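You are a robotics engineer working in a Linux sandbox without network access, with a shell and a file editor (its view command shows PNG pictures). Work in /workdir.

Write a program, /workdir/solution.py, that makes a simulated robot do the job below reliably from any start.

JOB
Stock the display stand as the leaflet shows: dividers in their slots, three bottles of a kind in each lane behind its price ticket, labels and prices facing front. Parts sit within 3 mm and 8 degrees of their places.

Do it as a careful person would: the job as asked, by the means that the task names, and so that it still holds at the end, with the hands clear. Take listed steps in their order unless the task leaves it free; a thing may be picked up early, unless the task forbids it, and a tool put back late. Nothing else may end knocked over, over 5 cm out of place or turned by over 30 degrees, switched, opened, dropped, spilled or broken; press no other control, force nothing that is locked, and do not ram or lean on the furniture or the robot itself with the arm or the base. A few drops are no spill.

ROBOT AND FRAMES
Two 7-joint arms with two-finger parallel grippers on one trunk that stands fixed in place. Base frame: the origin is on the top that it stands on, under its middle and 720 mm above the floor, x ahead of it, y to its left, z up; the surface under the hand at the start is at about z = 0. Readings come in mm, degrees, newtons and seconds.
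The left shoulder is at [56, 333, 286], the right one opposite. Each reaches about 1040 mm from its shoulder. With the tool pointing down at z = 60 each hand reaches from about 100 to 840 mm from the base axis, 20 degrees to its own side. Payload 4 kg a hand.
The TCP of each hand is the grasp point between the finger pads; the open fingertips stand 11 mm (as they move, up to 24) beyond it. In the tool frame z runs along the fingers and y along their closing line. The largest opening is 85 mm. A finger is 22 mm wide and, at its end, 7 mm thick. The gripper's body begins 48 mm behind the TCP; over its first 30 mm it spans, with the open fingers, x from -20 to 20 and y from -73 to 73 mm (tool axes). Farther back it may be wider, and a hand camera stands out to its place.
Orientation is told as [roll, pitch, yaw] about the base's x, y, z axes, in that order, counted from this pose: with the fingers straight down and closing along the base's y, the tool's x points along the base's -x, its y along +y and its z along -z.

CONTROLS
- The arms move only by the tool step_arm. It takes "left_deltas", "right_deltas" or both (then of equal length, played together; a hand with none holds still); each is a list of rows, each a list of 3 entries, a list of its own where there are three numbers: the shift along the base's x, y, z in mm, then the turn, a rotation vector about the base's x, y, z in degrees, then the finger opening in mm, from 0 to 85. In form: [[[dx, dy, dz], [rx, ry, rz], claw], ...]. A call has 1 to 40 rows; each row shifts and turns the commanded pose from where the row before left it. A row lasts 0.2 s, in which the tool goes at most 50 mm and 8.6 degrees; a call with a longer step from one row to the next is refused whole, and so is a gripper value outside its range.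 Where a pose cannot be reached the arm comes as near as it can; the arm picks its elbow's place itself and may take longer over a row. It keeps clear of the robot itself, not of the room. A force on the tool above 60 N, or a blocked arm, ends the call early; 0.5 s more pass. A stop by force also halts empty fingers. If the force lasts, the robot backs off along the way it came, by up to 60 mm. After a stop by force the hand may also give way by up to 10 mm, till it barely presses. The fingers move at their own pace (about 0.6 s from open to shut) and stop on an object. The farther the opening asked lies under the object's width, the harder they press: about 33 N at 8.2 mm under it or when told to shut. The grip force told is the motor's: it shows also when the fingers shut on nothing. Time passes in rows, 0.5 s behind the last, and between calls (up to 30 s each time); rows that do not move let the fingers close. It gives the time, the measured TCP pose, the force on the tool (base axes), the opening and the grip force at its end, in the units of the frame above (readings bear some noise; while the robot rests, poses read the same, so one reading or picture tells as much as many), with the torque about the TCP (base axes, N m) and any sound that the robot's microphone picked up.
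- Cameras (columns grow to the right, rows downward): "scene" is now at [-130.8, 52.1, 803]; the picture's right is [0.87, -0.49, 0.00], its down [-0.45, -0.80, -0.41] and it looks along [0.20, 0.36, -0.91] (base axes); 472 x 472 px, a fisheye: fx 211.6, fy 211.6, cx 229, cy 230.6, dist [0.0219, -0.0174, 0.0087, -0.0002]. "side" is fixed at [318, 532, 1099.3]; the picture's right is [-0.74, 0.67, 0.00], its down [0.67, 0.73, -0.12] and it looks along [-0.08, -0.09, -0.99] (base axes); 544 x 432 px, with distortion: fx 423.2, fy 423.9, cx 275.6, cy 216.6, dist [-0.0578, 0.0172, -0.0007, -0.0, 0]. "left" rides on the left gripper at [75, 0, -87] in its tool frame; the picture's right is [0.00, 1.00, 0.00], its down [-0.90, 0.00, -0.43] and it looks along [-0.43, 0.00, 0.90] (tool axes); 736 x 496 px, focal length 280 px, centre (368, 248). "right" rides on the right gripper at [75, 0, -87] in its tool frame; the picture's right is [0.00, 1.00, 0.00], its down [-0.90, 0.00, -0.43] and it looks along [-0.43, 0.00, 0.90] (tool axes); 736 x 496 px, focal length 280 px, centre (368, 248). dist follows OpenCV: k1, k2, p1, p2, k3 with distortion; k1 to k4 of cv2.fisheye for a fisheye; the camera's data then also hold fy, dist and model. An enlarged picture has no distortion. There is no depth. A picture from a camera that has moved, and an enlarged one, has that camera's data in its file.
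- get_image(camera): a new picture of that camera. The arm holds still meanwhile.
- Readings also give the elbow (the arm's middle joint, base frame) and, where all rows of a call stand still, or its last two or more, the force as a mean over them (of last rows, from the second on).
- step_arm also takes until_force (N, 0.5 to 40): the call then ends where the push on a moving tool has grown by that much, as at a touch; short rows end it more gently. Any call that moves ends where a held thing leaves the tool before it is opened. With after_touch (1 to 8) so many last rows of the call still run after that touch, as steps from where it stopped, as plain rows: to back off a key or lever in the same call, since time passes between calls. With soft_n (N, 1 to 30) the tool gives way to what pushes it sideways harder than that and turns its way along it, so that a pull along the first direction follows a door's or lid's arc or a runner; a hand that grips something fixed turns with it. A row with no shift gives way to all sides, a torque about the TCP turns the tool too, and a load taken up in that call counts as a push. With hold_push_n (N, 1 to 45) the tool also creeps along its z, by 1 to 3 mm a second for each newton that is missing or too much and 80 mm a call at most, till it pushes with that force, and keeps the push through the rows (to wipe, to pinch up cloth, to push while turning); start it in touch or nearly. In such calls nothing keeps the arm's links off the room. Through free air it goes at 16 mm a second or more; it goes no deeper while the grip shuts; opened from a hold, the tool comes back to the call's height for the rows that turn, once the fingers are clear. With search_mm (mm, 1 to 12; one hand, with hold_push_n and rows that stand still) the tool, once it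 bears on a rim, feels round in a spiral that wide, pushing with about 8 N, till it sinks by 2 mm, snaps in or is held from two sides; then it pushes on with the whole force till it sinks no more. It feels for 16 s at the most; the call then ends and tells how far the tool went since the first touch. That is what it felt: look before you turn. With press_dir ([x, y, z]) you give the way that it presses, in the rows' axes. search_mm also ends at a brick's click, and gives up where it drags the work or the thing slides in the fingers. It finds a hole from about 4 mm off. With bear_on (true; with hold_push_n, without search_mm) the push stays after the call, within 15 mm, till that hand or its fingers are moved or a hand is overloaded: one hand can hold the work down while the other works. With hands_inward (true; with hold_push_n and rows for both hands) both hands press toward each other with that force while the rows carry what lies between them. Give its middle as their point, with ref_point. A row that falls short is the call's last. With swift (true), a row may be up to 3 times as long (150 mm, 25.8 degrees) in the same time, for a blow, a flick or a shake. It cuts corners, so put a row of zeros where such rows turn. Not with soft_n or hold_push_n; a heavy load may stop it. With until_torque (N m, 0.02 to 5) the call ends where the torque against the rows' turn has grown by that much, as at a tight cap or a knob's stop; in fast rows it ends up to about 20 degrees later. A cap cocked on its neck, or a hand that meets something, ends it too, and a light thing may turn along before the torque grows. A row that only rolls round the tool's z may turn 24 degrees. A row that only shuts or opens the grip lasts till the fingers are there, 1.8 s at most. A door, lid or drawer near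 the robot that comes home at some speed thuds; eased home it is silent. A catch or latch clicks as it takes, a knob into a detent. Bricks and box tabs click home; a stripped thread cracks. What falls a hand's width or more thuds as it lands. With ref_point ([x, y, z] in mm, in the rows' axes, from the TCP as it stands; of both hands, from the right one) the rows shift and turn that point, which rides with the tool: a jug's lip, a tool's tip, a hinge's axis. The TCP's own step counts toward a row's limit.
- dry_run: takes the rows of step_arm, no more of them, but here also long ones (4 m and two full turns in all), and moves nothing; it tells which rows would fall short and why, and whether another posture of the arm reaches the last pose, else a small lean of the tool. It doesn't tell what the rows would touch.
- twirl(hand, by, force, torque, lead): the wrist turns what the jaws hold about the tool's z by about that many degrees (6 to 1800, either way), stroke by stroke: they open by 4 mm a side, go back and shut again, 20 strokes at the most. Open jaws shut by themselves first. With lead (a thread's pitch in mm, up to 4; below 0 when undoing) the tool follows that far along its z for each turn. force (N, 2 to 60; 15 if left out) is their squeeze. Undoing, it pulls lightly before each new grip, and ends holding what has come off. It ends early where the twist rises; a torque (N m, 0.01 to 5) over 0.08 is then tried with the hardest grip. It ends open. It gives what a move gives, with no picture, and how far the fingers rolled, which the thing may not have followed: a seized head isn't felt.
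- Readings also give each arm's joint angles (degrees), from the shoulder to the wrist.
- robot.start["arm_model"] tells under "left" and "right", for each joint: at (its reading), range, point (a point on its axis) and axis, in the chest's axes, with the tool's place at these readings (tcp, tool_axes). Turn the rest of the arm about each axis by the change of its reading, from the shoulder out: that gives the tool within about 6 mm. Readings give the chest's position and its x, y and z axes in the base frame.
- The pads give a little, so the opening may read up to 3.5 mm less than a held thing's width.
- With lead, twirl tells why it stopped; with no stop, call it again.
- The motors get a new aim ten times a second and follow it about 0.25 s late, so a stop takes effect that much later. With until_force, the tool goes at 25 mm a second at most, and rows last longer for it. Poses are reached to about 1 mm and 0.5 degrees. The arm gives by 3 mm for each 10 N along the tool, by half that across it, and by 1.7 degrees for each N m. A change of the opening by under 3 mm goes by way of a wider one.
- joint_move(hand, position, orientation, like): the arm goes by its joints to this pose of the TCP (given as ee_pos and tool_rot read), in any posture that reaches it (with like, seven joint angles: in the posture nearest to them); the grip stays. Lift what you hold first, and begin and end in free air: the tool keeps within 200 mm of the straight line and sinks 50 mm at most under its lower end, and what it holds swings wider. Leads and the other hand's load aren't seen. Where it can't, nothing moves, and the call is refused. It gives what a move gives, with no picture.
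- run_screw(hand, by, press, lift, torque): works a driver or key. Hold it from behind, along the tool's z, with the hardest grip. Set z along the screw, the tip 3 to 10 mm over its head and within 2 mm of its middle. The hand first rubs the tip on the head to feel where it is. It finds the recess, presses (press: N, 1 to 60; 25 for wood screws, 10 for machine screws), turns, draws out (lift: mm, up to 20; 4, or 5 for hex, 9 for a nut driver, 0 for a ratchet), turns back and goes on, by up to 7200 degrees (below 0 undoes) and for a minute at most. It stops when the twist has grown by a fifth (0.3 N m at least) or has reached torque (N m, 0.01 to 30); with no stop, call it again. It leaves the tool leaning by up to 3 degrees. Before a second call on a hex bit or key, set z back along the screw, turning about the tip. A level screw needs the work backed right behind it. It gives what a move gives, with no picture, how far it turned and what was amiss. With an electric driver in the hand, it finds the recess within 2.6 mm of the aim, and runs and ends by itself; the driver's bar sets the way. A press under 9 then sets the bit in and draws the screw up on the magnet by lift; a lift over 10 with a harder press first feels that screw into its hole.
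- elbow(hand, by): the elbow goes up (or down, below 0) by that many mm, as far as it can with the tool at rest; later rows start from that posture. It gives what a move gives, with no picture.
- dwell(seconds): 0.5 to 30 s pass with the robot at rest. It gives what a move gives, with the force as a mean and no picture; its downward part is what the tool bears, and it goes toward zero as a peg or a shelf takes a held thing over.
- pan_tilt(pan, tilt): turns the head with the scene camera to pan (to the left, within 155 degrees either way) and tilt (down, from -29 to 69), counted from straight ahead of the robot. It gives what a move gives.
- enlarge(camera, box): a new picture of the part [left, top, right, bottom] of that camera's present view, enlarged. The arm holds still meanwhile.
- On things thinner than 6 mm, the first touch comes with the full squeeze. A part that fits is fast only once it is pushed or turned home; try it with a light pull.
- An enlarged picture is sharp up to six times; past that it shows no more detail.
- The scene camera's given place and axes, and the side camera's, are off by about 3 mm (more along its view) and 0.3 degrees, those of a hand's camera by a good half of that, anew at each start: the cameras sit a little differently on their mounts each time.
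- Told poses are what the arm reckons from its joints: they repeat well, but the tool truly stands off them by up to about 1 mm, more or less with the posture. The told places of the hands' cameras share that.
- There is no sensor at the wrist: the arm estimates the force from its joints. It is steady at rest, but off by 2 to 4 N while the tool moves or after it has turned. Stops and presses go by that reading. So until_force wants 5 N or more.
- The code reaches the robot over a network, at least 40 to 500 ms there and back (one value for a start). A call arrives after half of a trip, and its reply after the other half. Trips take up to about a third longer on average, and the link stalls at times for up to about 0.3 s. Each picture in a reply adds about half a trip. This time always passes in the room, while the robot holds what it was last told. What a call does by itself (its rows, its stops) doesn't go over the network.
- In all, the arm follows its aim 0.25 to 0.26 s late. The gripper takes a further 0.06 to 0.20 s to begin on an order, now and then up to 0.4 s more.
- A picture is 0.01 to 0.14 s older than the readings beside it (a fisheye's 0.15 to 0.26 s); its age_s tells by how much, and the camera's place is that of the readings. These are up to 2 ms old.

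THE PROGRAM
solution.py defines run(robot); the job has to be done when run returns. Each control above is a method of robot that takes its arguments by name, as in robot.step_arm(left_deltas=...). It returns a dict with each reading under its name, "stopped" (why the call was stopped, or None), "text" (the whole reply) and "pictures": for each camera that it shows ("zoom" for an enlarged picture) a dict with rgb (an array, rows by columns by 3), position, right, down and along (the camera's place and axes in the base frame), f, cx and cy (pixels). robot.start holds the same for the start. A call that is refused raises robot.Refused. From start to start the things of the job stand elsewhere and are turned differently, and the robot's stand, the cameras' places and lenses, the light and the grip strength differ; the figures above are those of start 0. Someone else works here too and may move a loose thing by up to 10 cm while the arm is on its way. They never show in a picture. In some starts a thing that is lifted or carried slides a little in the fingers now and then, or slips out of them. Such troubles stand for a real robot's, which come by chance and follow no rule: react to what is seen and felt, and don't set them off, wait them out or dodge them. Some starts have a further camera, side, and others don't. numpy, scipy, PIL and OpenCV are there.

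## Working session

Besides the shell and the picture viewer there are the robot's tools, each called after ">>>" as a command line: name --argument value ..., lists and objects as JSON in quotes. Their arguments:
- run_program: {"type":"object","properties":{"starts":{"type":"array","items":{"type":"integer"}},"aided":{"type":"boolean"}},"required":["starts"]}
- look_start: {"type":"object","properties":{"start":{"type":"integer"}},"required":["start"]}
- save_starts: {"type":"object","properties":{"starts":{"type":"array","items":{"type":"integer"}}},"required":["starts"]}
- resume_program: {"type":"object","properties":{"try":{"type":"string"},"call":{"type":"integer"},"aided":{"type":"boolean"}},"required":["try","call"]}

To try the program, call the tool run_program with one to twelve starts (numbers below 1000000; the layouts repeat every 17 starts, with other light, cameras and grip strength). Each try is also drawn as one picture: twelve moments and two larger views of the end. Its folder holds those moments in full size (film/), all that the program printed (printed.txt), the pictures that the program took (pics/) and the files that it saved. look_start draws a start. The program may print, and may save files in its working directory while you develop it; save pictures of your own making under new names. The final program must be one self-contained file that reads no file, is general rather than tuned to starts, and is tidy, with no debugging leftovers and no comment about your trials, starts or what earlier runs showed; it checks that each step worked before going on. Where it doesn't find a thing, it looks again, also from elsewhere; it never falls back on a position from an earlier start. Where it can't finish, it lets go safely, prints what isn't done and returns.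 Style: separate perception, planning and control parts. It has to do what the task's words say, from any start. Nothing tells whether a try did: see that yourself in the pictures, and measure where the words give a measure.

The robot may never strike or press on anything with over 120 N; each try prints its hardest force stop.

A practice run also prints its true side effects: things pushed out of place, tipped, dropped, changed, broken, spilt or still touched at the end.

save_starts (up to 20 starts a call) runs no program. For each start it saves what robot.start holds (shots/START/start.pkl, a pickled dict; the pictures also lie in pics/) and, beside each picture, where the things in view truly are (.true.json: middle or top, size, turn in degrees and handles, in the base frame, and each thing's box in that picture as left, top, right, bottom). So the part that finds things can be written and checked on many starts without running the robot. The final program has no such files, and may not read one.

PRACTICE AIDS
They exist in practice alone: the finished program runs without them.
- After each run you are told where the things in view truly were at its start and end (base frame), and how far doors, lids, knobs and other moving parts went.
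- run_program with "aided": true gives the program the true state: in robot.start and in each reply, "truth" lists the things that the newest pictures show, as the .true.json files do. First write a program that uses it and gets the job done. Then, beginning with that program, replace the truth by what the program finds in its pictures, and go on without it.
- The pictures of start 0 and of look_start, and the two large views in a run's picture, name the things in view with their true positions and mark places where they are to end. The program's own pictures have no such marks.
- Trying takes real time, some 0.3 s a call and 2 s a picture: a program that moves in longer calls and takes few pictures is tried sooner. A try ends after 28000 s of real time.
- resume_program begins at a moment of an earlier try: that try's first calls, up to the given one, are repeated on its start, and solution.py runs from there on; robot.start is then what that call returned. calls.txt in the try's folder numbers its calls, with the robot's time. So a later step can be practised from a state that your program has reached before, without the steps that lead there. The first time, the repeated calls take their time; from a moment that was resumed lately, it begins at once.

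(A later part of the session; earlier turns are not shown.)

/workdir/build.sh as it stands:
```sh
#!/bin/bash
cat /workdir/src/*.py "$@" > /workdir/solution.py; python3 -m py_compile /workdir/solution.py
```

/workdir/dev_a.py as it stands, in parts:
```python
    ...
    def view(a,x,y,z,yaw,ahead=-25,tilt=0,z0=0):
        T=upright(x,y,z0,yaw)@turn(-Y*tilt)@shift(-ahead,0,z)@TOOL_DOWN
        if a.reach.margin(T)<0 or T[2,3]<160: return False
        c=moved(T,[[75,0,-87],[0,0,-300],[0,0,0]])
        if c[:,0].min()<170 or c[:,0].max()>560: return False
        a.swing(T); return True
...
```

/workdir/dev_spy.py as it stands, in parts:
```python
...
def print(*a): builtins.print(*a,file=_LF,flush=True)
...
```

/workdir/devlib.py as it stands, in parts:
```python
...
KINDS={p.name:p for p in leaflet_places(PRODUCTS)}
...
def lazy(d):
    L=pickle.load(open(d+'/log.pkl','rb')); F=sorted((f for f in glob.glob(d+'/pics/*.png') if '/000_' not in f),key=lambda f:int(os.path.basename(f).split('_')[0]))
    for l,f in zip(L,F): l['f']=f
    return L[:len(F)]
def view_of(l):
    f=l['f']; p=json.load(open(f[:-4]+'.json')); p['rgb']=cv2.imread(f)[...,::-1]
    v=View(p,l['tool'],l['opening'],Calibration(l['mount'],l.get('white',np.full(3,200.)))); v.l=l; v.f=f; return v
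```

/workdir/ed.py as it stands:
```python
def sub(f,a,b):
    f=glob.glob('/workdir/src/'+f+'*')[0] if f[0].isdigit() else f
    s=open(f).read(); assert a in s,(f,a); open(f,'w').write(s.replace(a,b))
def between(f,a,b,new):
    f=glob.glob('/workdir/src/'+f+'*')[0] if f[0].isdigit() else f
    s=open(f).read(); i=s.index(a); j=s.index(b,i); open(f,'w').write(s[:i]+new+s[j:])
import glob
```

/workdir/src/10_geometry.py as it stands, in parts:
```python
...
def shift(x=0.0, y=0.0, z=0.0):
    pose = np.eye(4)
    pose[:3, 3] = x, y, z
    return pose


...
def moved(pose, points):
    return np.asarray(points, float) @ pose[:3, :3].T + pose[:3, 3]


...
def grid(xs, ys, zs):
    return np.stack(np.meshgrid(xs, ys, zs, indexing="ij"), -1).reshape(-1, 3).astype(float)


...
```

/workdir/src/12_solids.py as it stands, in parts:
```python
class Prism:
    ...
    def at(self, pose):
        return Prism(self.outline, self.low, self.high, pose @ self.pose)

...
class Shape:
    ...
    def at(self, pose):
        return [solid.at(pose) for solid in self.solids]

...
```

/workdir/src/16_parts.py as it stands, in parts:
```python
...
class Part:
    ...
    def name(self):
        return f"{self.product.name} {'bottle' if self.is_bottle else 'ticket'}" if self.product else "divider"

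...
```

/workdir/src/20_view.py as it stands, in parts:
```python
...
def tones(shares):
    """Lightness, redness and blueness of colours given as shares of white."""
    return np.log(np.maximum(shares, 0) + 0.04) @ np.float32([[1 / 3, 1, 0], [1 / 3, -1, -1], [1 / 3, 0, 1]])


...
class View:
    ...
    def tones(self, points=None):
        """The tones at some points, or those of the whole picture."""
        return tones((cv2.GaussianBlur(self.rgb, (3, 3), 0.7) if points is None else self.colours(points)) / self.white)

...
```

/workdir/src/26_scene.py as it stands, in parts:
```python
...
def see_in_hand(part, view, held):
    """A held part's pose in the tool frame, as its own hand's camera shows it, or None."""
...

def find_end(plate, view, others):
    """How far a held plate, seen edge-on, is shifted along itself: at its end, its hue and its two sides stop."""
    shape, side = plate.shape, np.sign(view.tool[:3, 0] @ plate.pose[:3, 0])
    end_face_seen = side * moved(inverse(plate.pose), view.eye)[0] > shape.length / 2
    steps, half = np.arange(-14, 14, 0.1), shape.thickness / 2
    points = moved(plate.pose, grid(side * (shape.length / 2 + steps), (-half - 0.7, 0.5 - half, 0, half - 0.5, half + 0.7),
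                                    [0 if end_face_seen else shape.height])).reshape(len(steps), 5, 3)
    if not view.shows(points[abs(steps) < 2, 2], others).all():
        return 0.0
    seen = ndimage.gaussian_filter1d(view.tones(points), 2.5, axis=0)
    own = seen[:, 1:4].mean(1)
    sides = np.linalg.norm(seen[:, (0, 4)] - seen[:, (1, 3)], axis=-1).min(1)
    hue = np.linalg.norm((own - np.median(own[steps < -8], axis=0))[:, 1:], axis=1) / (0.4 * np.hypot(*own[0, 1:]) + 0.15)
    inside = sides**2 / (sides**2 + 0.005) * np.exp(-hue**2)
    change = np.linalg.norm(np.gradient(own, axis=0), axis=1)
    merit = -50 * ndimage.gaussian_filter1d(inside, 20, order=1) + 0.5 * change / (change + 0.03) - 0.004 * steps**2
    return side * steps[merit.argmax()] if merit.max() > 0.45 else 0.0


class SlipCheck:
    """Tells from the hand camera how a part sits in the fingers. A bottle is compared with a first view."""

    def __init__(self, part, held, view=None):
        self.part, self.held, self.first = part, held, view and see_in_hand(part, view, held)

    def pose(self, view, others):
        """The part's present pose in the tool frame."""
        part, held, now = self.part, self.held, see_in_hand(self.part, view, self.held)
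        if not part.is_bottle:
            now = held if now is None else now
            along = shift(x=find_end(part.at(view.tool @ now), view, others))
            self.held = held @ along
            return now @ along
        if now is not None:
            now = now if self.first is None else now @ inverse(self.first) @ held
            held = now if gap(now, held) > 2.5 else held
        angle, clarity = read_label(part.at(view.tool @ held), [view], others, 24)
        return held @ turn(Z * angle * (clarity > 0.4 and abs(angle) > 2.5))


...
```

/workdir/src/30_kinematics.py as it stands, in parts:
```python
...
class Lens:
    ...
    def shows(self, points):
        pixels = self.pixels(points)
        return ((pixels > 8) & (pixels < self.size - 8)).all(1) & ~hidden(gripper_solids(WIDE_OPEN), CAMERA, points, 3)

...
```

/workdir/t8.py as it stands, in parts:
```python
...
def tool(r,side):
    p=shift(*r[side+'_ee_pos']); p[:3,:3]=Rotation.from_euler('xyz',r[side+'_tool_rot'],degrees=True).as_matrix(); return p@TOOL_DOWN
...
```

View /workdir/v/a.png

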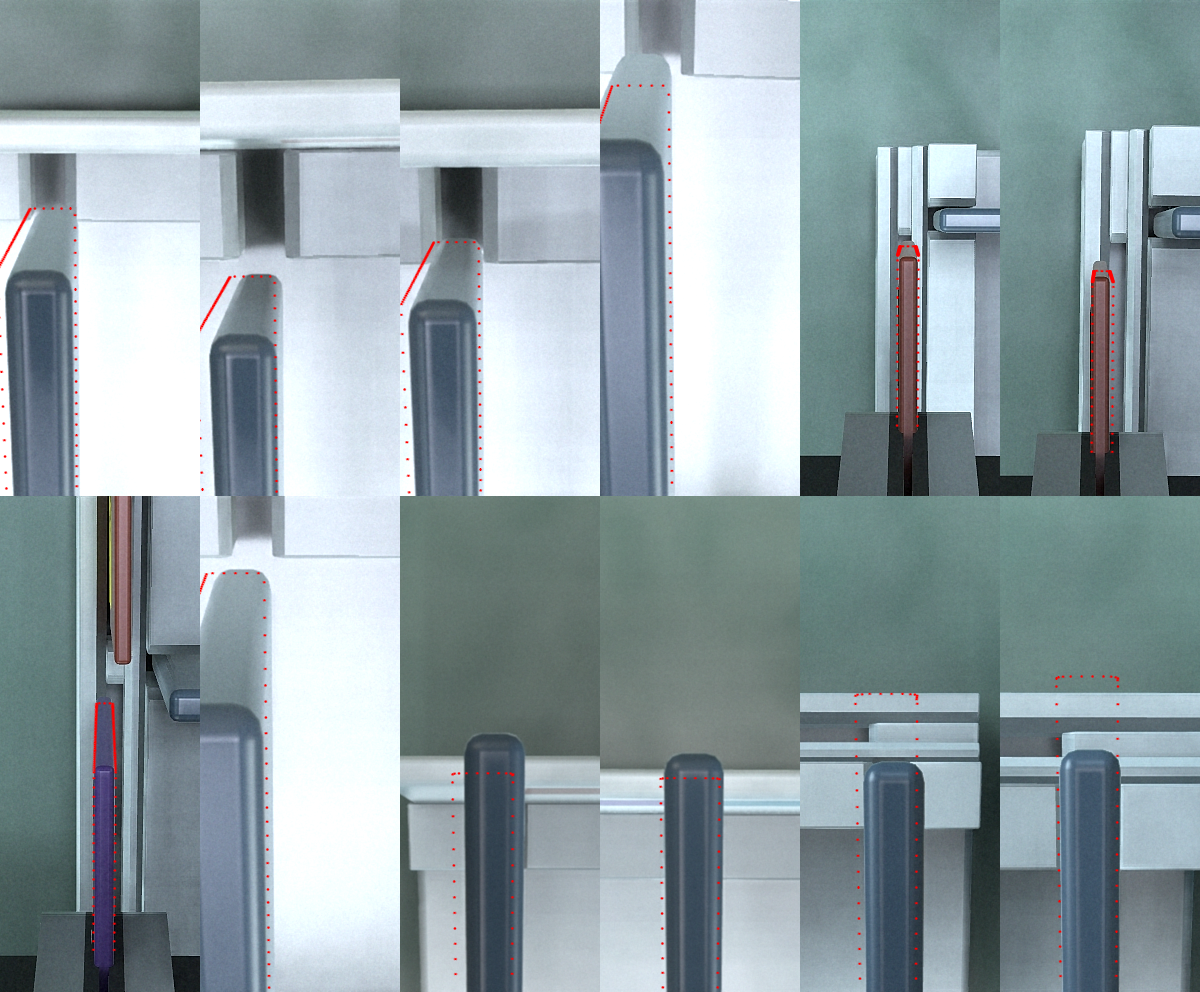

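```bash
cd /workdir && python3 - <<'E'
exec(open('ed.py').read())
between('26','def find_end(','class SlipCheck','''def find_end(plate, view):
    """How far a held plate, seen edge-on, is shifted along itself: its top is even as far as its end."""
    shape, side = plate.shape, np.sign(view.tool[:3, 0] @ plate.pose[:3, 0])
    steps = np.arange(-12, 12, 0.1)
    points = moved(plate.pose, grid(side * (shape.length / 2 + steps), np.linspace(-0.3, 0.3, 9) * shape.thickness, [shape.height]))
    shown = view.shows(points).reshape(len(steps), -1).all(1)
    seen = view.tones(points).reshape(len(steps), -1, 3).mean(1)
    sharp, smooth = [np.linalg.norm(ndimage.gaussian_filter1d(seen, blur, axis=0, order=1), axis=1) for blur in (2, 10)]
    change = shown * np.maximum(sharp - smooth - 0.004, 0)
    edge = change / (change + 0.02)
    merit = edge - (edge * (steps[:, None] - steps > 1.6)).max(1) - 0.002 * steps**2
    return side * steps[merit.argmax()] if merit.max() > 0.15 else 0.0


''')
sub('26','view, others))\n            self.held','view))\n            self.held')
E
cat > /tmp/b.py <<'E'
exec(open('devlib.py').read())
for d in ['runs/009_start0','runs/009_start16','runs/009_start1']:
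  L=lazy(d); out=[]
  for l in L:
    if l['tag'].endswith('_load'):
        v=view_of(l); p=KINDS[l['load'][0]]
        if 'take' in l['tag']: h0=l['load'][1]; out.append('|'+p.name[-1]); continue
        for dx in (0,-5,5):
            h=see_in_hand(p,v,h0); h=(h0 if h is None else h)@shift(x=dx); e=find_end(p.at(v.tool@h),v); out.append('%.1f'%(e+dx) if e else '-')
        out.append(' ')
  print(*out)
E
python3 /tmp/b.py
```

```text
|r -0.0 -0.0 0.1   0.2 0.2 0.2   |r -0.1 -0.1 -0.1   0.3 0.3 0.3   |r -0.1 -0.1 -0.1   -0.3 -0.3 -0.3   |r 0.3 0.3 0.3   0.6 0.6 0.6   |r -1.4 -1.4 -1.4   -0.9 -0.9 -0.9   |r 3.0 3.0 3.0   2.7 2.7 2.7   |r -0.6 -0.6 -0.6   -0.5 -0.5 -0.5   |r -1.4 -1.4 -1.4   -1.3 -1.3 -1.3   |r 0.7 0.6 0.7   0.7 0.7 0.7   |r 1.3 1.3 1.3   1.4 1.4 1.5   |r -0.5 -0.5 -0.5   -0.8 -0.8 -0.8   |r 0.6 0.6 0.6   0.5 0.5 0.5   |r 0.4 0.4 0.4   0.4 0.4 0.4   |r -1.3 -1.3 -1.3   -1.4 -1.4 -1.4   |r -0.1 -0.1 -0.1   -0.2 -0.2 -0.2   |r 0.3 0.3 0.3   0.1 0.1 0.1   |t |t |t 0.1 0.1 0.1   -0.6 -0.6 -0.6   |t -0.3 -0.3 -0.3   -0.9 -0.9 -0.4   |t 0.8 0.8 0.8   1.0 1.0 1.0   |r -0.3 -0.3 -0.3   -0.0 -0.0 -0.0   |r -0.4 -0.4 -0.4   -0.7 -0.7 -0.7   |r -1.0 -1.0 -1.0   -0.7 -0.7 -0.7  
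|r 1.3 1.3 1.4   1.7 1.6 1.7   |r 1.8 1.8 1.8   1.1 1.1 1.1   |r -0.0 -0.0 -0.0   -0.1 -0.1 -0.1   |r -0.3 -0.3 -0.3   -0.0 -0.0 -0.0   |r 0.3 0.3 0.3   0.5 0.5 0.5   |r 0.7 0.7 0.7   0.8 0.8 0.8   |r 0.1 0.1 0.1   0.5 0.5 0.5   |r -0.4 -0.4 -0.4   -0.3 -0.3 -0.3   |t |t |t -0.3 -0.3 -0.3   -0.5 -0.5 -0.5   |t 0.1 0.1 0.1   0.4 0.4 0.4   |t |t |t |t 0.8 0.8 0.8   1.6 1.6 1.6   |r -3.1 -3.1 -3.1   -3.1 -3.1 -3.1   |r -4.2 -4.2 -4.2   -3.9 -3.9 -3.9  
|r 2.1 2.1 2.1   2.2 2.2 2.2   |r -1.5 -1.5 -1.5   -1.3 -1.3 -1.3   |r -1.3 -1.3 -1.3   -0.1 -0.1 0.0   |r -0.9 -0.9 -0.9   -1.1 -1.1 -1.1   |r 3.7 3.7 3.7   4.2 4.2 4.2   |t -0.6 -0.6 -0.6   -1.4 -1.4 -1.4   |t -1.4 -1.4 -1.4   -2.2 -2.2 -2.2   |t -0.7 -0.7 -0.7   -0.3 -1.1 -0.3   |r -0.4 -0.4 -0.4   -0.4 -0.4 -0.4   |r -0.7 -0.7 -0.7   -0.8 -0.8 -0.8  
```

```bash
cd /workdir && ./build.sh dev_spy.py && python3 -m pyflakes solution.py 2>&1 | head; grep -h "dry\|handover\|==" runs/009_start0/log.txt | sed -n '/ticket/,$p' | cut -c1-250 | head -12;  grep -h "dry\|can_take\|handover\|==" runs/009_start16/log.txt | sed -n '/ticket/,$p' | cut -c1-200 | head -32
```

```text
python3.13: No module named pyflakes
== [543 780s cpu52] iron ticket 4
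   handover [555 797s cpu53] right ('g34 w2 lean120', array([425.,  75., 278.]))
   handover [575 838s cpu54] left ('g8 w2 lean20', array([434., -43., 314.]))
== [608 890s cpu55] lutein ticket 5
== [635 927s cpu56] fish oil ticket 6
== [669 961s cpu57] divider 0
== [697 1000s cpu58] divider 2
== [726 1036s cpu60] divider 3
== [299 510s cpu44] iron ticket 4
   dry 303 left hand would fall short: row 18, 19 (row 18: the arm would meet the other arm; short by 23.0 mm and 0.0 degrees; no clear posture reaches the last pose from here; it does with the tool t
   can_take False left iron ticket [ 142. -461.   29.] g21 w2 lean20 regrasp twist 3.2
   can_take True right iron ticket [ 142. -461.   29.] g16 w2 lean30 regrasp twist 2.5
   handover [316 554s cpu45] right ('g35 w2 lean120', array([347., -41., 329.]))
   can_take True left iron ticket [344. -62. 338.] g35 w2 lean120 regrasp twist 51.8
   handover [336 600s cpu46] left ('g6 w2 lean0', array([424., -74., 278.]))
   can_take True right iron ticket [427. -93. 284.] g6 w2 lean0 regrasp twist 19.0
== [369 662s cpu47] lutein ticket 5
   can_take True right lutein ticket [ 163. -284.   29.] g3 w2 lean30 direct twist 36.7
== [396 704s cpu48] fish oil ticket 6
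   can_take True right fish oil ticket [ 153. -374.   29.] g14 w2 lean50 regrasp twist 0.9
   handover [410 734s cpu49] right ('g35 w2 lean120', array([387., -94., 328.]))
   can_take True left fish oil ticket [ 386. -114.  331.] g35 w2 lean120 regrasp twist 56.7
   handover [430 781s cpu50] left ('g26 w2 lean120', array([404.,   8., 318.]))
   can_take True right fish oil ticket [401.   9. 295.] g26 w2 lean120 regrasp twist 3.9
   handover [450 820s cpu51] right ('g19 w2 lean0', array([324.,  88., 273.]))
   can_take True left fish oil ticket [325. 108. 280.] g19 w2 lean0 regrasp twist 28.8
== [647 1296s cpu103] divider 0
   can_take True right divider [253.   1.  30.] g5 w4 lean10 direct twist 34.5
== [767 1603s cpu146] divider 0
   can_take True right divider [249. -68.  29.] g2 w4 lean20 direct twist 3.1
== [890 1952s cpu217] divider 0
   can_take True right divider [ 247. -137.   30.] g9 w4 lean40 direct twist 2.2
== [935 2085s cpu247] divider 0
   can_take True right divider [249. -73.  30.] g0 w4 lean40 direct twist 0.6
```

>>> run_program --starts '[0,1,4,7,9,13]' --aided true

```text
start 0: the program crashed; ended at 72 s after 38 calls; force stops 0; side effects: none; picture: runs/010_start0/film.png
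truly, at the start (base frame, mm): display stand middle [293.0, 356.0, 37.0], turned -91.0 degrees; lane divider middle [367.0, 188.0, 30.0], turned -89.0 degrees; lane divider middle [368.0, 152.0, 30.0], turned -89.0 degrees; lane divider middle [369.0, 116.0, 30.0], turned -89.0 degrees; lane divider middle [370.0, 80.0, 30.0], turned -89.0 degrees; price ticket middle [169.0, 0.0, 29.0], turned -73.0 degrees; price ticket middle [118.0, 169.0, 29.0], turned -73.0 degrees; price ticket middle [143.0, 84.0, 29.0], turned -73.0 degrees; sealed lutein bottle middle [232.0, 544.0, 51.0], turned -58.0 degrees; sealed iron bottle middle [109.0, 597.0, 57.0], turned -163.0 degrees; sealed fish oil bottle middle [213.0, 627.0, 47.0], turned -79.0 degrees; sealed fish oil bottle middle [334.0, 527.0, 47.0], turned -126.0 degrees; sealed lutein bottle middle [331.0, 627.0, 51.0], turned -29.0 degrees; sealed iron bottle middle [320.0, 713.0, 57.0], turned -82.0 degrees; sealed iron bottle middle [442.0, 531.0, 57.0], turned -27.0 degrees; sealed fish oil bottle middle [414.0, 635.0, 47.0], turned -176.0 degrees
truly, at the end (base frame, mm): display stand middle [293.0, 356.0, 37.0], turned -91.0 degrees; lane divider middle [367.0, 188.0, 30.0], turned -89.0 degrees; lane divider middle [368.0, 152.0, 30.0], turned -89.0 degrees; lane divider middle [369.0, 116.0, 30.0], turned -89.0 degrees; lane divider middle [370.0, 80.0, 30.0], turned -89.0 degrees; price ticket middle [169.0, 0.0, 29.0], turned -73.0 degrees; price ticket middle [118.0, 169.0, 29.0], turned -73.0 degrees; price ticket middle [143.0, 84.0, 29.0], turned -73.0 degrees; sealed lutein bottle middle [232.0, 544.0, 51.0], turned -58.0 degrees; sealed iron bottle middle [109.0, 597.0, 57.0], turned -163.0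 degrees; sealed fish oil bottle middle [213.0, 627.0, 47.0], turned -79.0 degrees; sealed fish oil bottle middle [334.0, 527.0, 47.0], turned -126.0 degrees; sealed lutein bottle middle [331.0, 627.0, 51.0], turned -29.0 degrees; sealed iron bottle middle [320.0, 713.0, 57.0], turned -82.0 degrees; sealed iron bottle middle [442.0, 531.0, 57.0], turned -27.0 degrees; sealed fish oil bottle middle [414.0, 635.0, 47.0], turned -176.0 degrees
Traceback (most recent call last):
  File "solution.py", line 2171, in run
    try: Job(Spy(robot)).run(); print('END',stamp())
         ~~~~~~~~~~~~~~~~~~~^^
  File "solution.py", line 2135, in w
    r=f(*a,**k)
  File "solution.py", line 1938, in run
    if self._try(self.free_hands, self.survey, self.stock):
       ~~~~~~~~~^^^^^^^^^^^^^^^^^^^^^^^^^^^^^^^^^^^^^^^^^^
  File "solution.py", line 1948, in _try
    step()
    ~~~~^^
  File "solution.py", line 1972, in survey
    lacking = self._read_survey(views)
  File "solution.py", line 2135, in w
    r=f(*a,**k)
  File "solution.py", line 1986, in _read_survey
    stand = find_stand(every_view, self.scene and self.scene.stand, stocked)
  File "solution.py", line 828, in find_stand
    for faces in [bare] + bool(stocked) * [[part_face(part, part.pose) for part in [*stocked[-4:][::-1], stocked[0]]] + [wall]]:
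                                                                                                         ~~~~~~~^^^
IndexError: list index out of range

start 1: the program crashed; ended at 100 s after 40 calls; force stops 0; side effects: none; picture: runs/010_start1/film.png
truly, at the start (base frame, mm): display stand middle [361.0, 45.0, 37.0], turned -91.0 degrees; lane divider middle [390.0, -130.0, 30.0], turned -71.0 degrees; lane divider middle [402.0, -164.0, 30.0], turned -71.0 degrees; lane divider middle [414.0, -198.0, 30.0], turned -71.0 degrees; lane divider middle [426.0, -232.0, 30.0], turned -71.0 degrees; price ticket middle [190.0, -219.0, 29.0], turned -63.0 degrees; price ticket middle [111.0, -62.0, 29.0], turned -63.0 degrees; price ticket middle [151.0, -140.0, 29.0], turned -63.0 degrees; sealed lutein bottle middle [221.0, 279.0, 51.0], turned -33.0 degrees; sealed iron bottle middle [125.0, 204.0, 57.0], turned -162.0 degrees; sealed fish oil bottle middle [200.0, 442.0, 47.0], turned -102.0 degrees; sealed fish oil bottle middle [323.0, 234.0, 47.0], turned -120.0 degrees; sealed lutein bottle middle [317.0, 347.0, 51.0], turned -24.0 degrees; sealed iron bottle middle [326.0, 460.0, 57.0], turned -101.0 degrees; sealed iron bottle middle [422.0, 234.0, 57.0], turned -45.0 degrees; sealed fish oil bottle middle [402.0, 322.0, 47.0], turned -170.0 degrees
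truly, at the end (base frame, mm): display stand middle [361.0, 45.0, 37.0], turned -91.0 degrees; lane divider middle [390.0, -130.0, 30.0], turned -71.0 degrees; lane divider middle [402.0, -164.0, 30.0], turned -71.0 degrees; lane divider middle [414.0, -198.0, 30.0], turned -71.0 degrees; lane divider middle [426.0, -232.0, 30.0], turned -71.0 degrees; price ticket middle [190.0, -219.0, 29.0], turned -63.0 degrees; price ticket middle [111.0, -62.0, 29.0], turned -63.0 degrees; price ticket middle [151.0, -140.0, 29.0], turned -63.0 degrees; sealed lutein bottle middle [221.0, 279.0, 51.0], turned -33.0 degrees; sealed iron bottle middle [125.0, 204.0, 57.0], turned -162.0 degrees; sealed fish oil bottle middle [200.0, 442.0, 47.0], turned -102.0 degrees; sealed fish oil bottle middle [323.0, 234.0, 47.0], turned -120.0 degrees; sealed lutein bottle middle [317.0, 347.0, 51.0], turned -24.0 degrees; sealed iron bottle middle [326.0, 460.0, 57.0], turned -101.0 degrees; sealed iron bottle middle [422.0, 234.0, 57.0], turned -45.0 degrees; sealed fish oil bottle middle [402.0, 322.0, 47.0], turned -170.0 degrees
Traceback (most recent call last):
  File "solution.py", line 2171, in run
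    try: Job(Spy(robot)).run(); print('END',stamp())
         ~~~~~~~~~~~~~~~~~~~^^
  File "solution.py", line 2135, in w
    r=f(*a,**k)
  File "solution.py", line 1938, in run
    if self._try(self.free_hands, self.survey, self.stock):
       ~~~~~~~~~^^^^^^^^^^^^^^^^^^^^^^^^^^^^^^^^^^^^^^^^^^
  File "solution.py", line 1948, in _try
    step()
    ~~~~^^
  File "solution.py", line 1972, in survey
    lacking = self._read_survey(views)
  File "solution.py", line 2135, in w
    r=f(*a,**k)
  File "solution.py", line 1986, in _read_survey
    stand = find_stand(every_view, self.scene and self.scene.stand, stocked)
  File "solution.py", line 828, in find_stand
    for faces in [bare] + bool(stocked) * [[part_face(part, part.pose) for part in [*stocked[-4:][::-1], stocked[0]]] + [wall]]:
                                                                                                         ~~~~~~~^^^
IndexError: list index out of range

start 4: the program crashed; ended at 98 s after 39 calls; force stops 0; side effects: none; picture: runs/010_start4/film.png
truly, at the start (base frame, mm): display stand middle [304.0, -137.0, 37.0], turned -87.0 degrees; lane divider middle [419.0, -351.0, 30.0], turned -93.0 degrees; lane divider middle [417.0, -387.0, 30.0], turned -93.0 degrees; lane divider middle [415.0, -423.0, 30.0], turned -93.0 degrees; lane divider middle [413.0, -458.0, 30.0], turned -93.0 degrees; price ticket middle [207.0, -485.0, 29.0], turned -76.0 degrees; price ticket middle [165.0, -314.0, 29.0], turned -76.0 degrees; price ticket middle [186.0, -399.0, 29.0], turned -76.0 degrees; sealed lutein bottle middle [237.0, 40.0, 51.0], turned -50.0 degrees; sealed iron bottle middle [237.0, 127.0, 57.0], turned -155.0 degrees; sealed fish oil bottle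 middle [145.0, 183.0, 47.0], turned -103.0 degrees; sealed fish oil bottle middle [323.0, 40.0, 47.0], turned -125.0 degrees; sealed lutein bottle middle [317.0, 146.0, 51.0], turned -6.0 degrees; sealed iron bottle middle [323.0, 242.0, 57.0], turned -94.0 degrees; sealed iron bottle middle [410.0, 40.0, 57.0], turned -38.0 degrees; sealed fish oil bottle middle [409.0, 127.0, 47.0], turned -170.0 degrees
truly, at the end (base frame, mm): display stand middle [304.0, -137.0, 37.0], turned -87.0 degrees; lane divider middle [419.0, -351.0, 30.0], turned -93.0 degrees; lane divider middle [417.0, -387.0, 30.0], turned -93.0 degrees; lane divider middle [415.0, -423.0, 30.0], turned -93.0 degrees; lane divider middle [413.0, -458.0, 30.0], turned -93.0 degrees; price ticket middle [207.0, -485.0, 29.0], turned -76.0 degrees; price ticket middle [165.0, -314.0, 29.0], turned -76.0 degrees; price ticket middle [186.0, -399.0, 29.0], turned -76.0 degrees; sealed lutein bottle middle [237.0, 40.0, 51.0], turned -50.0 degrees; sealed iron bottle middle [237.0, 127.0, 57.0], turned -155.0 degrees; sealed fish oil bottle middle [145.0, 183.0, 47.0], turned -103.0 degrees; sealed fish oil bottle middle [323.0, 40.0, 47.0], turned -125.0 degrees; sealed lutein bottle middle [317.0, 146.0, 51.0], turned -6.0 degrees; sealed iron bottle middle [323.0, 242.0, 57.0], turned -94.0 degrees; sealed iron bottle middle [410.0, 40.0, 57.0], turned -38.0 degrees; sealed fish oil bottle middle [409.0, 127.0, 47.0], turned -170.0 degrees
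Traceback (most recent call last):
  File "solution.py", line 2171, in run
    try: Job(Spy(robot)).run(); print('END',stamp())
         ~~~~~~~~~~~~~~~~~~~^^
  File "solution.py", line 2135, in w
    r=f(*a,**k)
  File "solution.py", line 1938, in run
    if self._try(self.free_hands, self.survey, self.stock):
       ~~~~~~~~~^^^^^^^^^^^^^^^^^^^^^^^^^^^^^^^^^^^^^^^^^^
  File "solution.py", line 1948, in _try
    step()
    ~~~~^^
  File "solution.py", line 1972, in survey
    lacking = self._read_survey(views)
  File "solution.py", line 2135, in w
    r=f(*a,**k)
  File "solution.py", line 1986, in _read_survey
    stand = find_stand(every_view, self.scene and self.scene.stand, stocked)
  File "solution.py", line 828, in find_stand
    for faces in [bare] + bool(stocked) * [[part_face(part, part.pose) for part in [*stocked[-4:][::-1], stocked[0]]] + [wall]]:
                                                                                                         ~~~~~~~^^^
IndexError: list index out of range

start 7: the program crashed; ended at 85 s after 39 calls; force stops 0; side effects: none; picture: runs/010_start7/film.png
truly, at the start (base frame, mm): display stand middle [368.0, 358.0, 37.0], turned -95.0 degrees; lane divider middle [403.0, 133.0, 30.0], turned -109.0 degrees; lane divider middle [392.0, 99.0, 30.0], turned -109.0 degrees; lane divider middle [380.0, 65.0, 30.0], turned -109.0 degrees; lane divider middle [368.0, 31.0, 30.0], turned -109.0 degrees; price ticket middle [150.0, 56.0, 29.0], turned -71.0 degrees; price ticket middle [94.0, 223.0, 29.0], turned -71.0 degrees; price ticket middle [122.0, 139.0, 29.0], turned -71.0 degrees; sealed lutein bottle middle [132.0, 494.0, 51.0], turned -42.0 degrees; sealed iron bottle middle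 [117.0, 600.0, 57.0], turned 179.0 degrees; sealed fish oil bottle middle [232.0, 707.0, 47.0], turned -66.0 degrees; sealed fish oil bottle middle [323.0, 540.0, 47.0], turned -125.0 degrees; sealed lutein bottle middle [317.0, 620.0, 51.0], turned 0.0 degrees; sealed iron bottle middle [324.0, 714.0, 57.0], turned -79.0 degrees; sealed iron bottle middle [428.0, 541.0, 57.0], turned -40.0 degrees; sealed fish oil bottle middle [429.0, 634.0, 47.0], turned -172.0 degrees
truly, at the end (base frame, mm): display stand middle [368.0, 358.0, 37.0], turned -95.0 degrees; lane divider middle [403.0, 133.0, 30.0], turned -109.0 degrees; lane divider middle [392.0, 99.0, 30.0], turned -109.0 degrees; lane divider middle [380.0, 65.0, 30.0], turned -109.0 degrees; lane divider middle [368.0, 31.0, 30.0], turned -109.0 degrees; price ticket middle [150.0, 56.0, 29.0], turned -71.0 degrees; price ticket middle [94.0, 223.0, 29.0], turned -71.0 degrees; price ticket middle [122.0, 139.0, 29.0], turned -71.0 degrees; sealed lutein bottle middle [132.0, 494.0, 51.0], turned -42.0 degrees; sealed iron bottle middle [117.0, 600.0, 57.0], turned 179.0 degrees; sealed fish oil bottle middle [232.0, 707.0, 47.0], turned -66.0 degrees; sealed fish oil bottle middle [323.0, 540.0, 47.0], turned -125.0 degrees; sealed lutein bottle middle [317.0, 620.0, 51.0], turned 0.0 degrees; sealed iron bottle middle [324.0, 714.0, 57.0], turned -79.0 degrees; sealed iron bottle middle [428.0, 541.0, 57.0], turned -40.0 degrees; sealed fish oil bottle middle [429.0, 634.0, 47.0], turned -172.0 degrees
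Traceback (most recent call last):
  File "solution.py", line 2171, in run
    try: Job(Spy(robot)).run(); print('END',stamp())
         ~~~~~~~~~~~~~~~~~~~^^
  File "solution.py", line 2135, in w
    r=f(*a,**k)
  File "solution.py", line 1938, in run
    if self._try(self.free_hands, self.survey, self.stock):
       ~~~~~~~~~^^^^^^^^^^^^^^^^^^^^^^^^^^^^^^^^^^^^^^^^^^
  File "solution.py", line 1948, in _try
    step()
    ~~~~^^
  File "solution.py", line 1972, in survey
    lacking = self._read_survey(views)
  File "solution.py", line 2135, in w
    r=f(*a,**k)
  File "solution.py", line 1986, in _read_survey
    stand = find_stand(every_view, self.scene and self.scene.stand, stocked)
  File "solution.py", line 828, in find_stand
    for faces in [bare] + bool(stocked) * [[part_face(part, part.pose) for part in [*stocked[-4:][::-1], stocked[0]]] + [wall]]:
                                                                                                         ~~~~~~~^^^
IndexError: list index out of range

start 9: the program crashed; ended at 89 s after 40 calls; force stops 0; side effects: none; picture: runs/010_start9/film.png
truly, at the start (base frame, mm): display stand middle [306.0, 13.0, 37.0], turned -90.0 degrees; lane divider middle [399.0, -209.0, 30.0], turned -118.0 degrees; lane divider middle [382.0, -241.0, 30.0], turned -118.0 degrees; lane divider middle [365.0, -273.0, 30.0], turned -118.0 degrees; lane divider middle [349.0, -305.0, 30.0], turned -118.0 degrees; price ticket middle [205.0, -345.0, 29.0], turned -85.0 degrees; price ticket middle [190.0, -170.0, 29.0], turned -85.0 degrees; price ticket middle [197.0, -258.0, 29.0], turned -85.0 degrees; sealed lutein bottle middle [109.0, 145.0, 51.0], turned -77.0 degrees; sealed iron bottle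 middle [174.0, 277.0, 57.0], turned -157.0 degrees; sealed fish oil bottle middle [172.0, 392.0, 47.0], turned -76.0 degrees; sealed fish oil bottle middle [273.0, 190.0, 47.0], turned -125.0 degrees; sealed lutein bottle middle [271.0, 285.0, 51.0], turned -8.0 degrees; sealed iron bottle middle [271.0, 362.0, 57.0], turned 93.0 degrees; sealed iron bottle middle [359.0, 190.0, 57.0], turned -35.0 degrees; sealed fish oil bottle middle [359.0, 277.0, 47.0], turned -170.0 degrees
truly, at the end (base frame, mm): display stand middle [306.0, 13.0, 37.0], turned -90.0 degrees; lane divider middle [399.0, -209.0, 30.0], turned -118.0 degrees; lane divider middle [382.0, -241.0, 30.0], turned -118.0 degrees; lane divider middle [365.0, -273.0, 30.0], turned -118.0 degrees; lane divider middle [349.0, -305.0, 30.0], turned -118.0 degrees; price ticket middle [205.0, -345.0, 29.0], turned -85.0 degrees; price ticket middle [190.0, -170.0, 29.0], turned -85.0 degrees; price ticket middle [197.0, -258.0, 29.0], turned -85.0 degrees; sealed lutein bottle middle [109.0, 145.0, 51.0], turned -77.0 degrees; sealed iron bottle middle [174.0, 277.0, 57.0], turned -157.0 degrees; sealed fish oil bottle middle [172.0, 392.0, 47.0], turned -76.0 degrees; sealed fish oil bottle middle [273.0, 190.0, 47.0], turned -125.0 degrees; sealed lutein bottle middle [271.0, 285.0, 51.0], turned -8.0 degrees; sealed iron bottle middle [271.0, 362.0, 57.0], turned 93.0 degrees; sealed iron bottle middle [359.0, 190.0, 57.0], turned -35.0 degrees; sealed fish oil bottle middle [359.0, 277.0, 47.0], turned -170.0 degrees
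Traceback (most recent call last):
  File "solution.py", line 2171, in run
    try: Job(Spy(robot)).run(); print('END',stamp())
         ~~~~~~~~~~~~~~~~~~~^^
  File "solution.py", line 2135, in w
    r=f(*a,**k)
  File "solution.py", line 1938, in run
    if self._try(self.free_hands, self.survey, self.stock):
       ~~~~~~~~~^^^^^^^^^^^^^^^^^^^^^^^^^^^^^^^^^^^^^^^^^^
  File "solution.py", line 1948, in _try
    step()
    ~~~~^^
  File "solution.py", line 1972, in survey
    lacking = self._read_survey(views)
  File "solution.py", line 2135, in w
    r=f(*a,**k)
  File "solution.py", line 1986, in _read_survey
    stand = find_stand(every_view, self.scene and self.scene.stand, stocked)
  File "solution.py", line 828, in find_stand
    for faces in [bare] + bool(stocked) * [[part_face(part, part.pose) for part in [*stocked[-4:][::-1], stocked[0]]] + [wall]]:
                                                                                                         ~~~~~~~^^^
IndexError: list index out of range

start 13: the program crashed; ended at 77 s after 37 calls; force stops 0; side effects: none; picture: runs/010_start13/film.png
truly, at the start (base frame, mm): display stand middle [276.0, 168.0, 37.0], turned -5.0 degrees; lane divider middle [361.0, -23.0, 30.0], turned -82.0 degrees; lane divider middle [366.0, -58.0, 30.0], turned -82.0 degrees; lane divider middle [371.0, -94.0, 30.0], turned -82.0 degrees; lane divider middle [376.0, -130.0, 30.0], turned -82.0 degrees; price ticket middle [187.0, -193.0, 29.0], turned -62.0 degrees; price ticket middle [103.0, -38.0, 29.0], turned -62.0 degrees; price ticket middle [145.0, -115.0, 29.0], turned -62.0 degrees; sealed lutein bottle middle [247.0, 334.0, 51.0], turned -49.0 degrees; sealed iron bottle middle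 [230.0, 431.0, 57.0], turned -161.0 degrees; sealed fish oil bottle middle [135.0, 410.0, 47.0], turned -101.0 degrees; sealed fish oil bottle middle [337.0, 346.0, 47.0], turned -106.0 degrees; sealed lutein bottle middle [328.0, 439.0, 51.0], turned 1.0 degrees; sealed iron bottle middle [329.0, 542.0, 57.0], turned -84.0 degrees; sealed iron bottle middle [424.0, 341.0, 57.0], turned -36.0 degrees; sealed fish oil bottle middle [422.0, 430.0, 47.0], turned -175.0 degrees
truly, at the end (base frame, mm): display stand middle [276.0, 168.0, 37.0], turned -5.0 degrees; lane divider middle [361.0, -23.0, 30.0], turned -82.0 degrees; lane divider middle [366.0, -58.0, 30.0], turned -82.0 degrees; lane divider middle [371.0, -94.0, 30.0], turned -82.0 degrees; lane divider middle [376.0, -130.0, 30.0], turned -82.0 degrees; price ticket middle [187.0, -193.0, 29.0], turned -62.0 degrees; price ticket middle [103.0, -38.0, 29.0], turned -62.0 degrees; price ticket middle [145.0, -115.0, 29.0], turned -62.0 degrees; sealed lutein bottle middle [247.0, 334.0, 51.0], turned -49.0 degrees; sealed iron bottle middle [230.0, 431.0, 57.0], turned -161.0 degrees; sealed fish oil bottle middle [135.0, 410.0, 47.0], turned -101.0 degrees; sealed fish oil bottle middle [337.0, 346.0, 47.0], turned -106.0 degrees; sealed lutein bottle middle [328.0, 439.0, 51.0], turned 1.0 degrees; sealed iron bottle middle [329.0, 542.0, 57.0], turned -84.0 degrees; sealed iron bottle middle [424.0, 341.0, 57.0], turned -36.0 degrees; sealed fish oil bottle middle [422.0, 430.0, 47.0], turned -175.0 degrees
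Traceback (most recent call last):
  File "solution.py", line 2171, in run
    try: Job(Spy(robot)).run(); print('END',stamp())
         ~~~~~~~~~~~~~~~~~~~^^
  File "solution.py", line 2135, in w
    r=f(*a,**k)
  File "solution.py", line 1938, in run
    if self._try(self.free_hands, self.survey, self.stock):
       ~~~~~~~~~^^^^^^^^^^^^^^^^^^^^^^^^^^^^^^^^^^^^^^^^^^
  File "solution.py", line 1948, in _try
    step()
    ~~~~^^
  File "solution.py", line 1972, in survey
    lacking = self._read_survey(views)
  File "solution.py", line 2135, in w
    r=f(*a,**k)
  File "solution.py", line 1986, in _read_survey
    stand = find_stand(every_view, self.scene and self.scene.stand, stocked)
  File "solution.py", line 828, in find_stand
    for faces in [bare] + bool(stocked) * [[part_face(part, part.pose) for part in [*stocked[-4:][::-1], stocked[0]]] + [wall]]:
                                                                                                         ~~~~~~~^^^
IndexError: list index out of range
```

```bash
cd /workdir && ls && wc -l src/*.py && cat build.sh ed.py
```

```text
__pycache__
bottles.pkl
build.sh
dev_a.py
dev_arm0.py
dev_job0.py
dev_reach.py
dev_spy.py
devlib.py
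ed.py
lib0.py
mont.py
old
pics
runs
shots
solution.py
src
start0
summ.py
t1.py
t10.py
t11.py
t12.py
t13.py
t14.py
t15.py
t2.py
t3.py
t4.py
t5.py
t6.py
t7.py
t8.py
t9.py
v
    16 src/00_head.py
    79 src/10_geometry.py
   155 src/12_solids.py
    20 src/14_gripper.py
   140 src/16_parts.py
   238 src/20_view.py
    45 src/22_label.py
    96 src/24_spot.py
   384 src/26_scene.py
    96 src/30_kinematics.py
   128 src/32_grasps.py
   177 src/34_planner.py
   120 src/40_control.py
   214 src/42_hands.py
   179 src/50_job.py
  2087 total
#!/bin/bash
cat /workdir/src/*.py "$@" > /workdir/solution.py; python3 -m py_compile /workdir/solution.py
def sub(f,a,b):
    f=glob.glob('/workdir/src/'+f+'*')[0] if f[0].isdigit() else f
    s=open(f).read(); assert a in s,(f,a); open(f,'w').write(s.replace(a,b))
def between(f,a,b,new):
    f=glob.glob('/workdir/src/'+f+'*')[0] if f[0].isdigit() else f
    s=open(f).read(); i=s.index(a); j=s.index(b,i); open(f,'w').write(s[:i]+new+s[j:])
import glob
```

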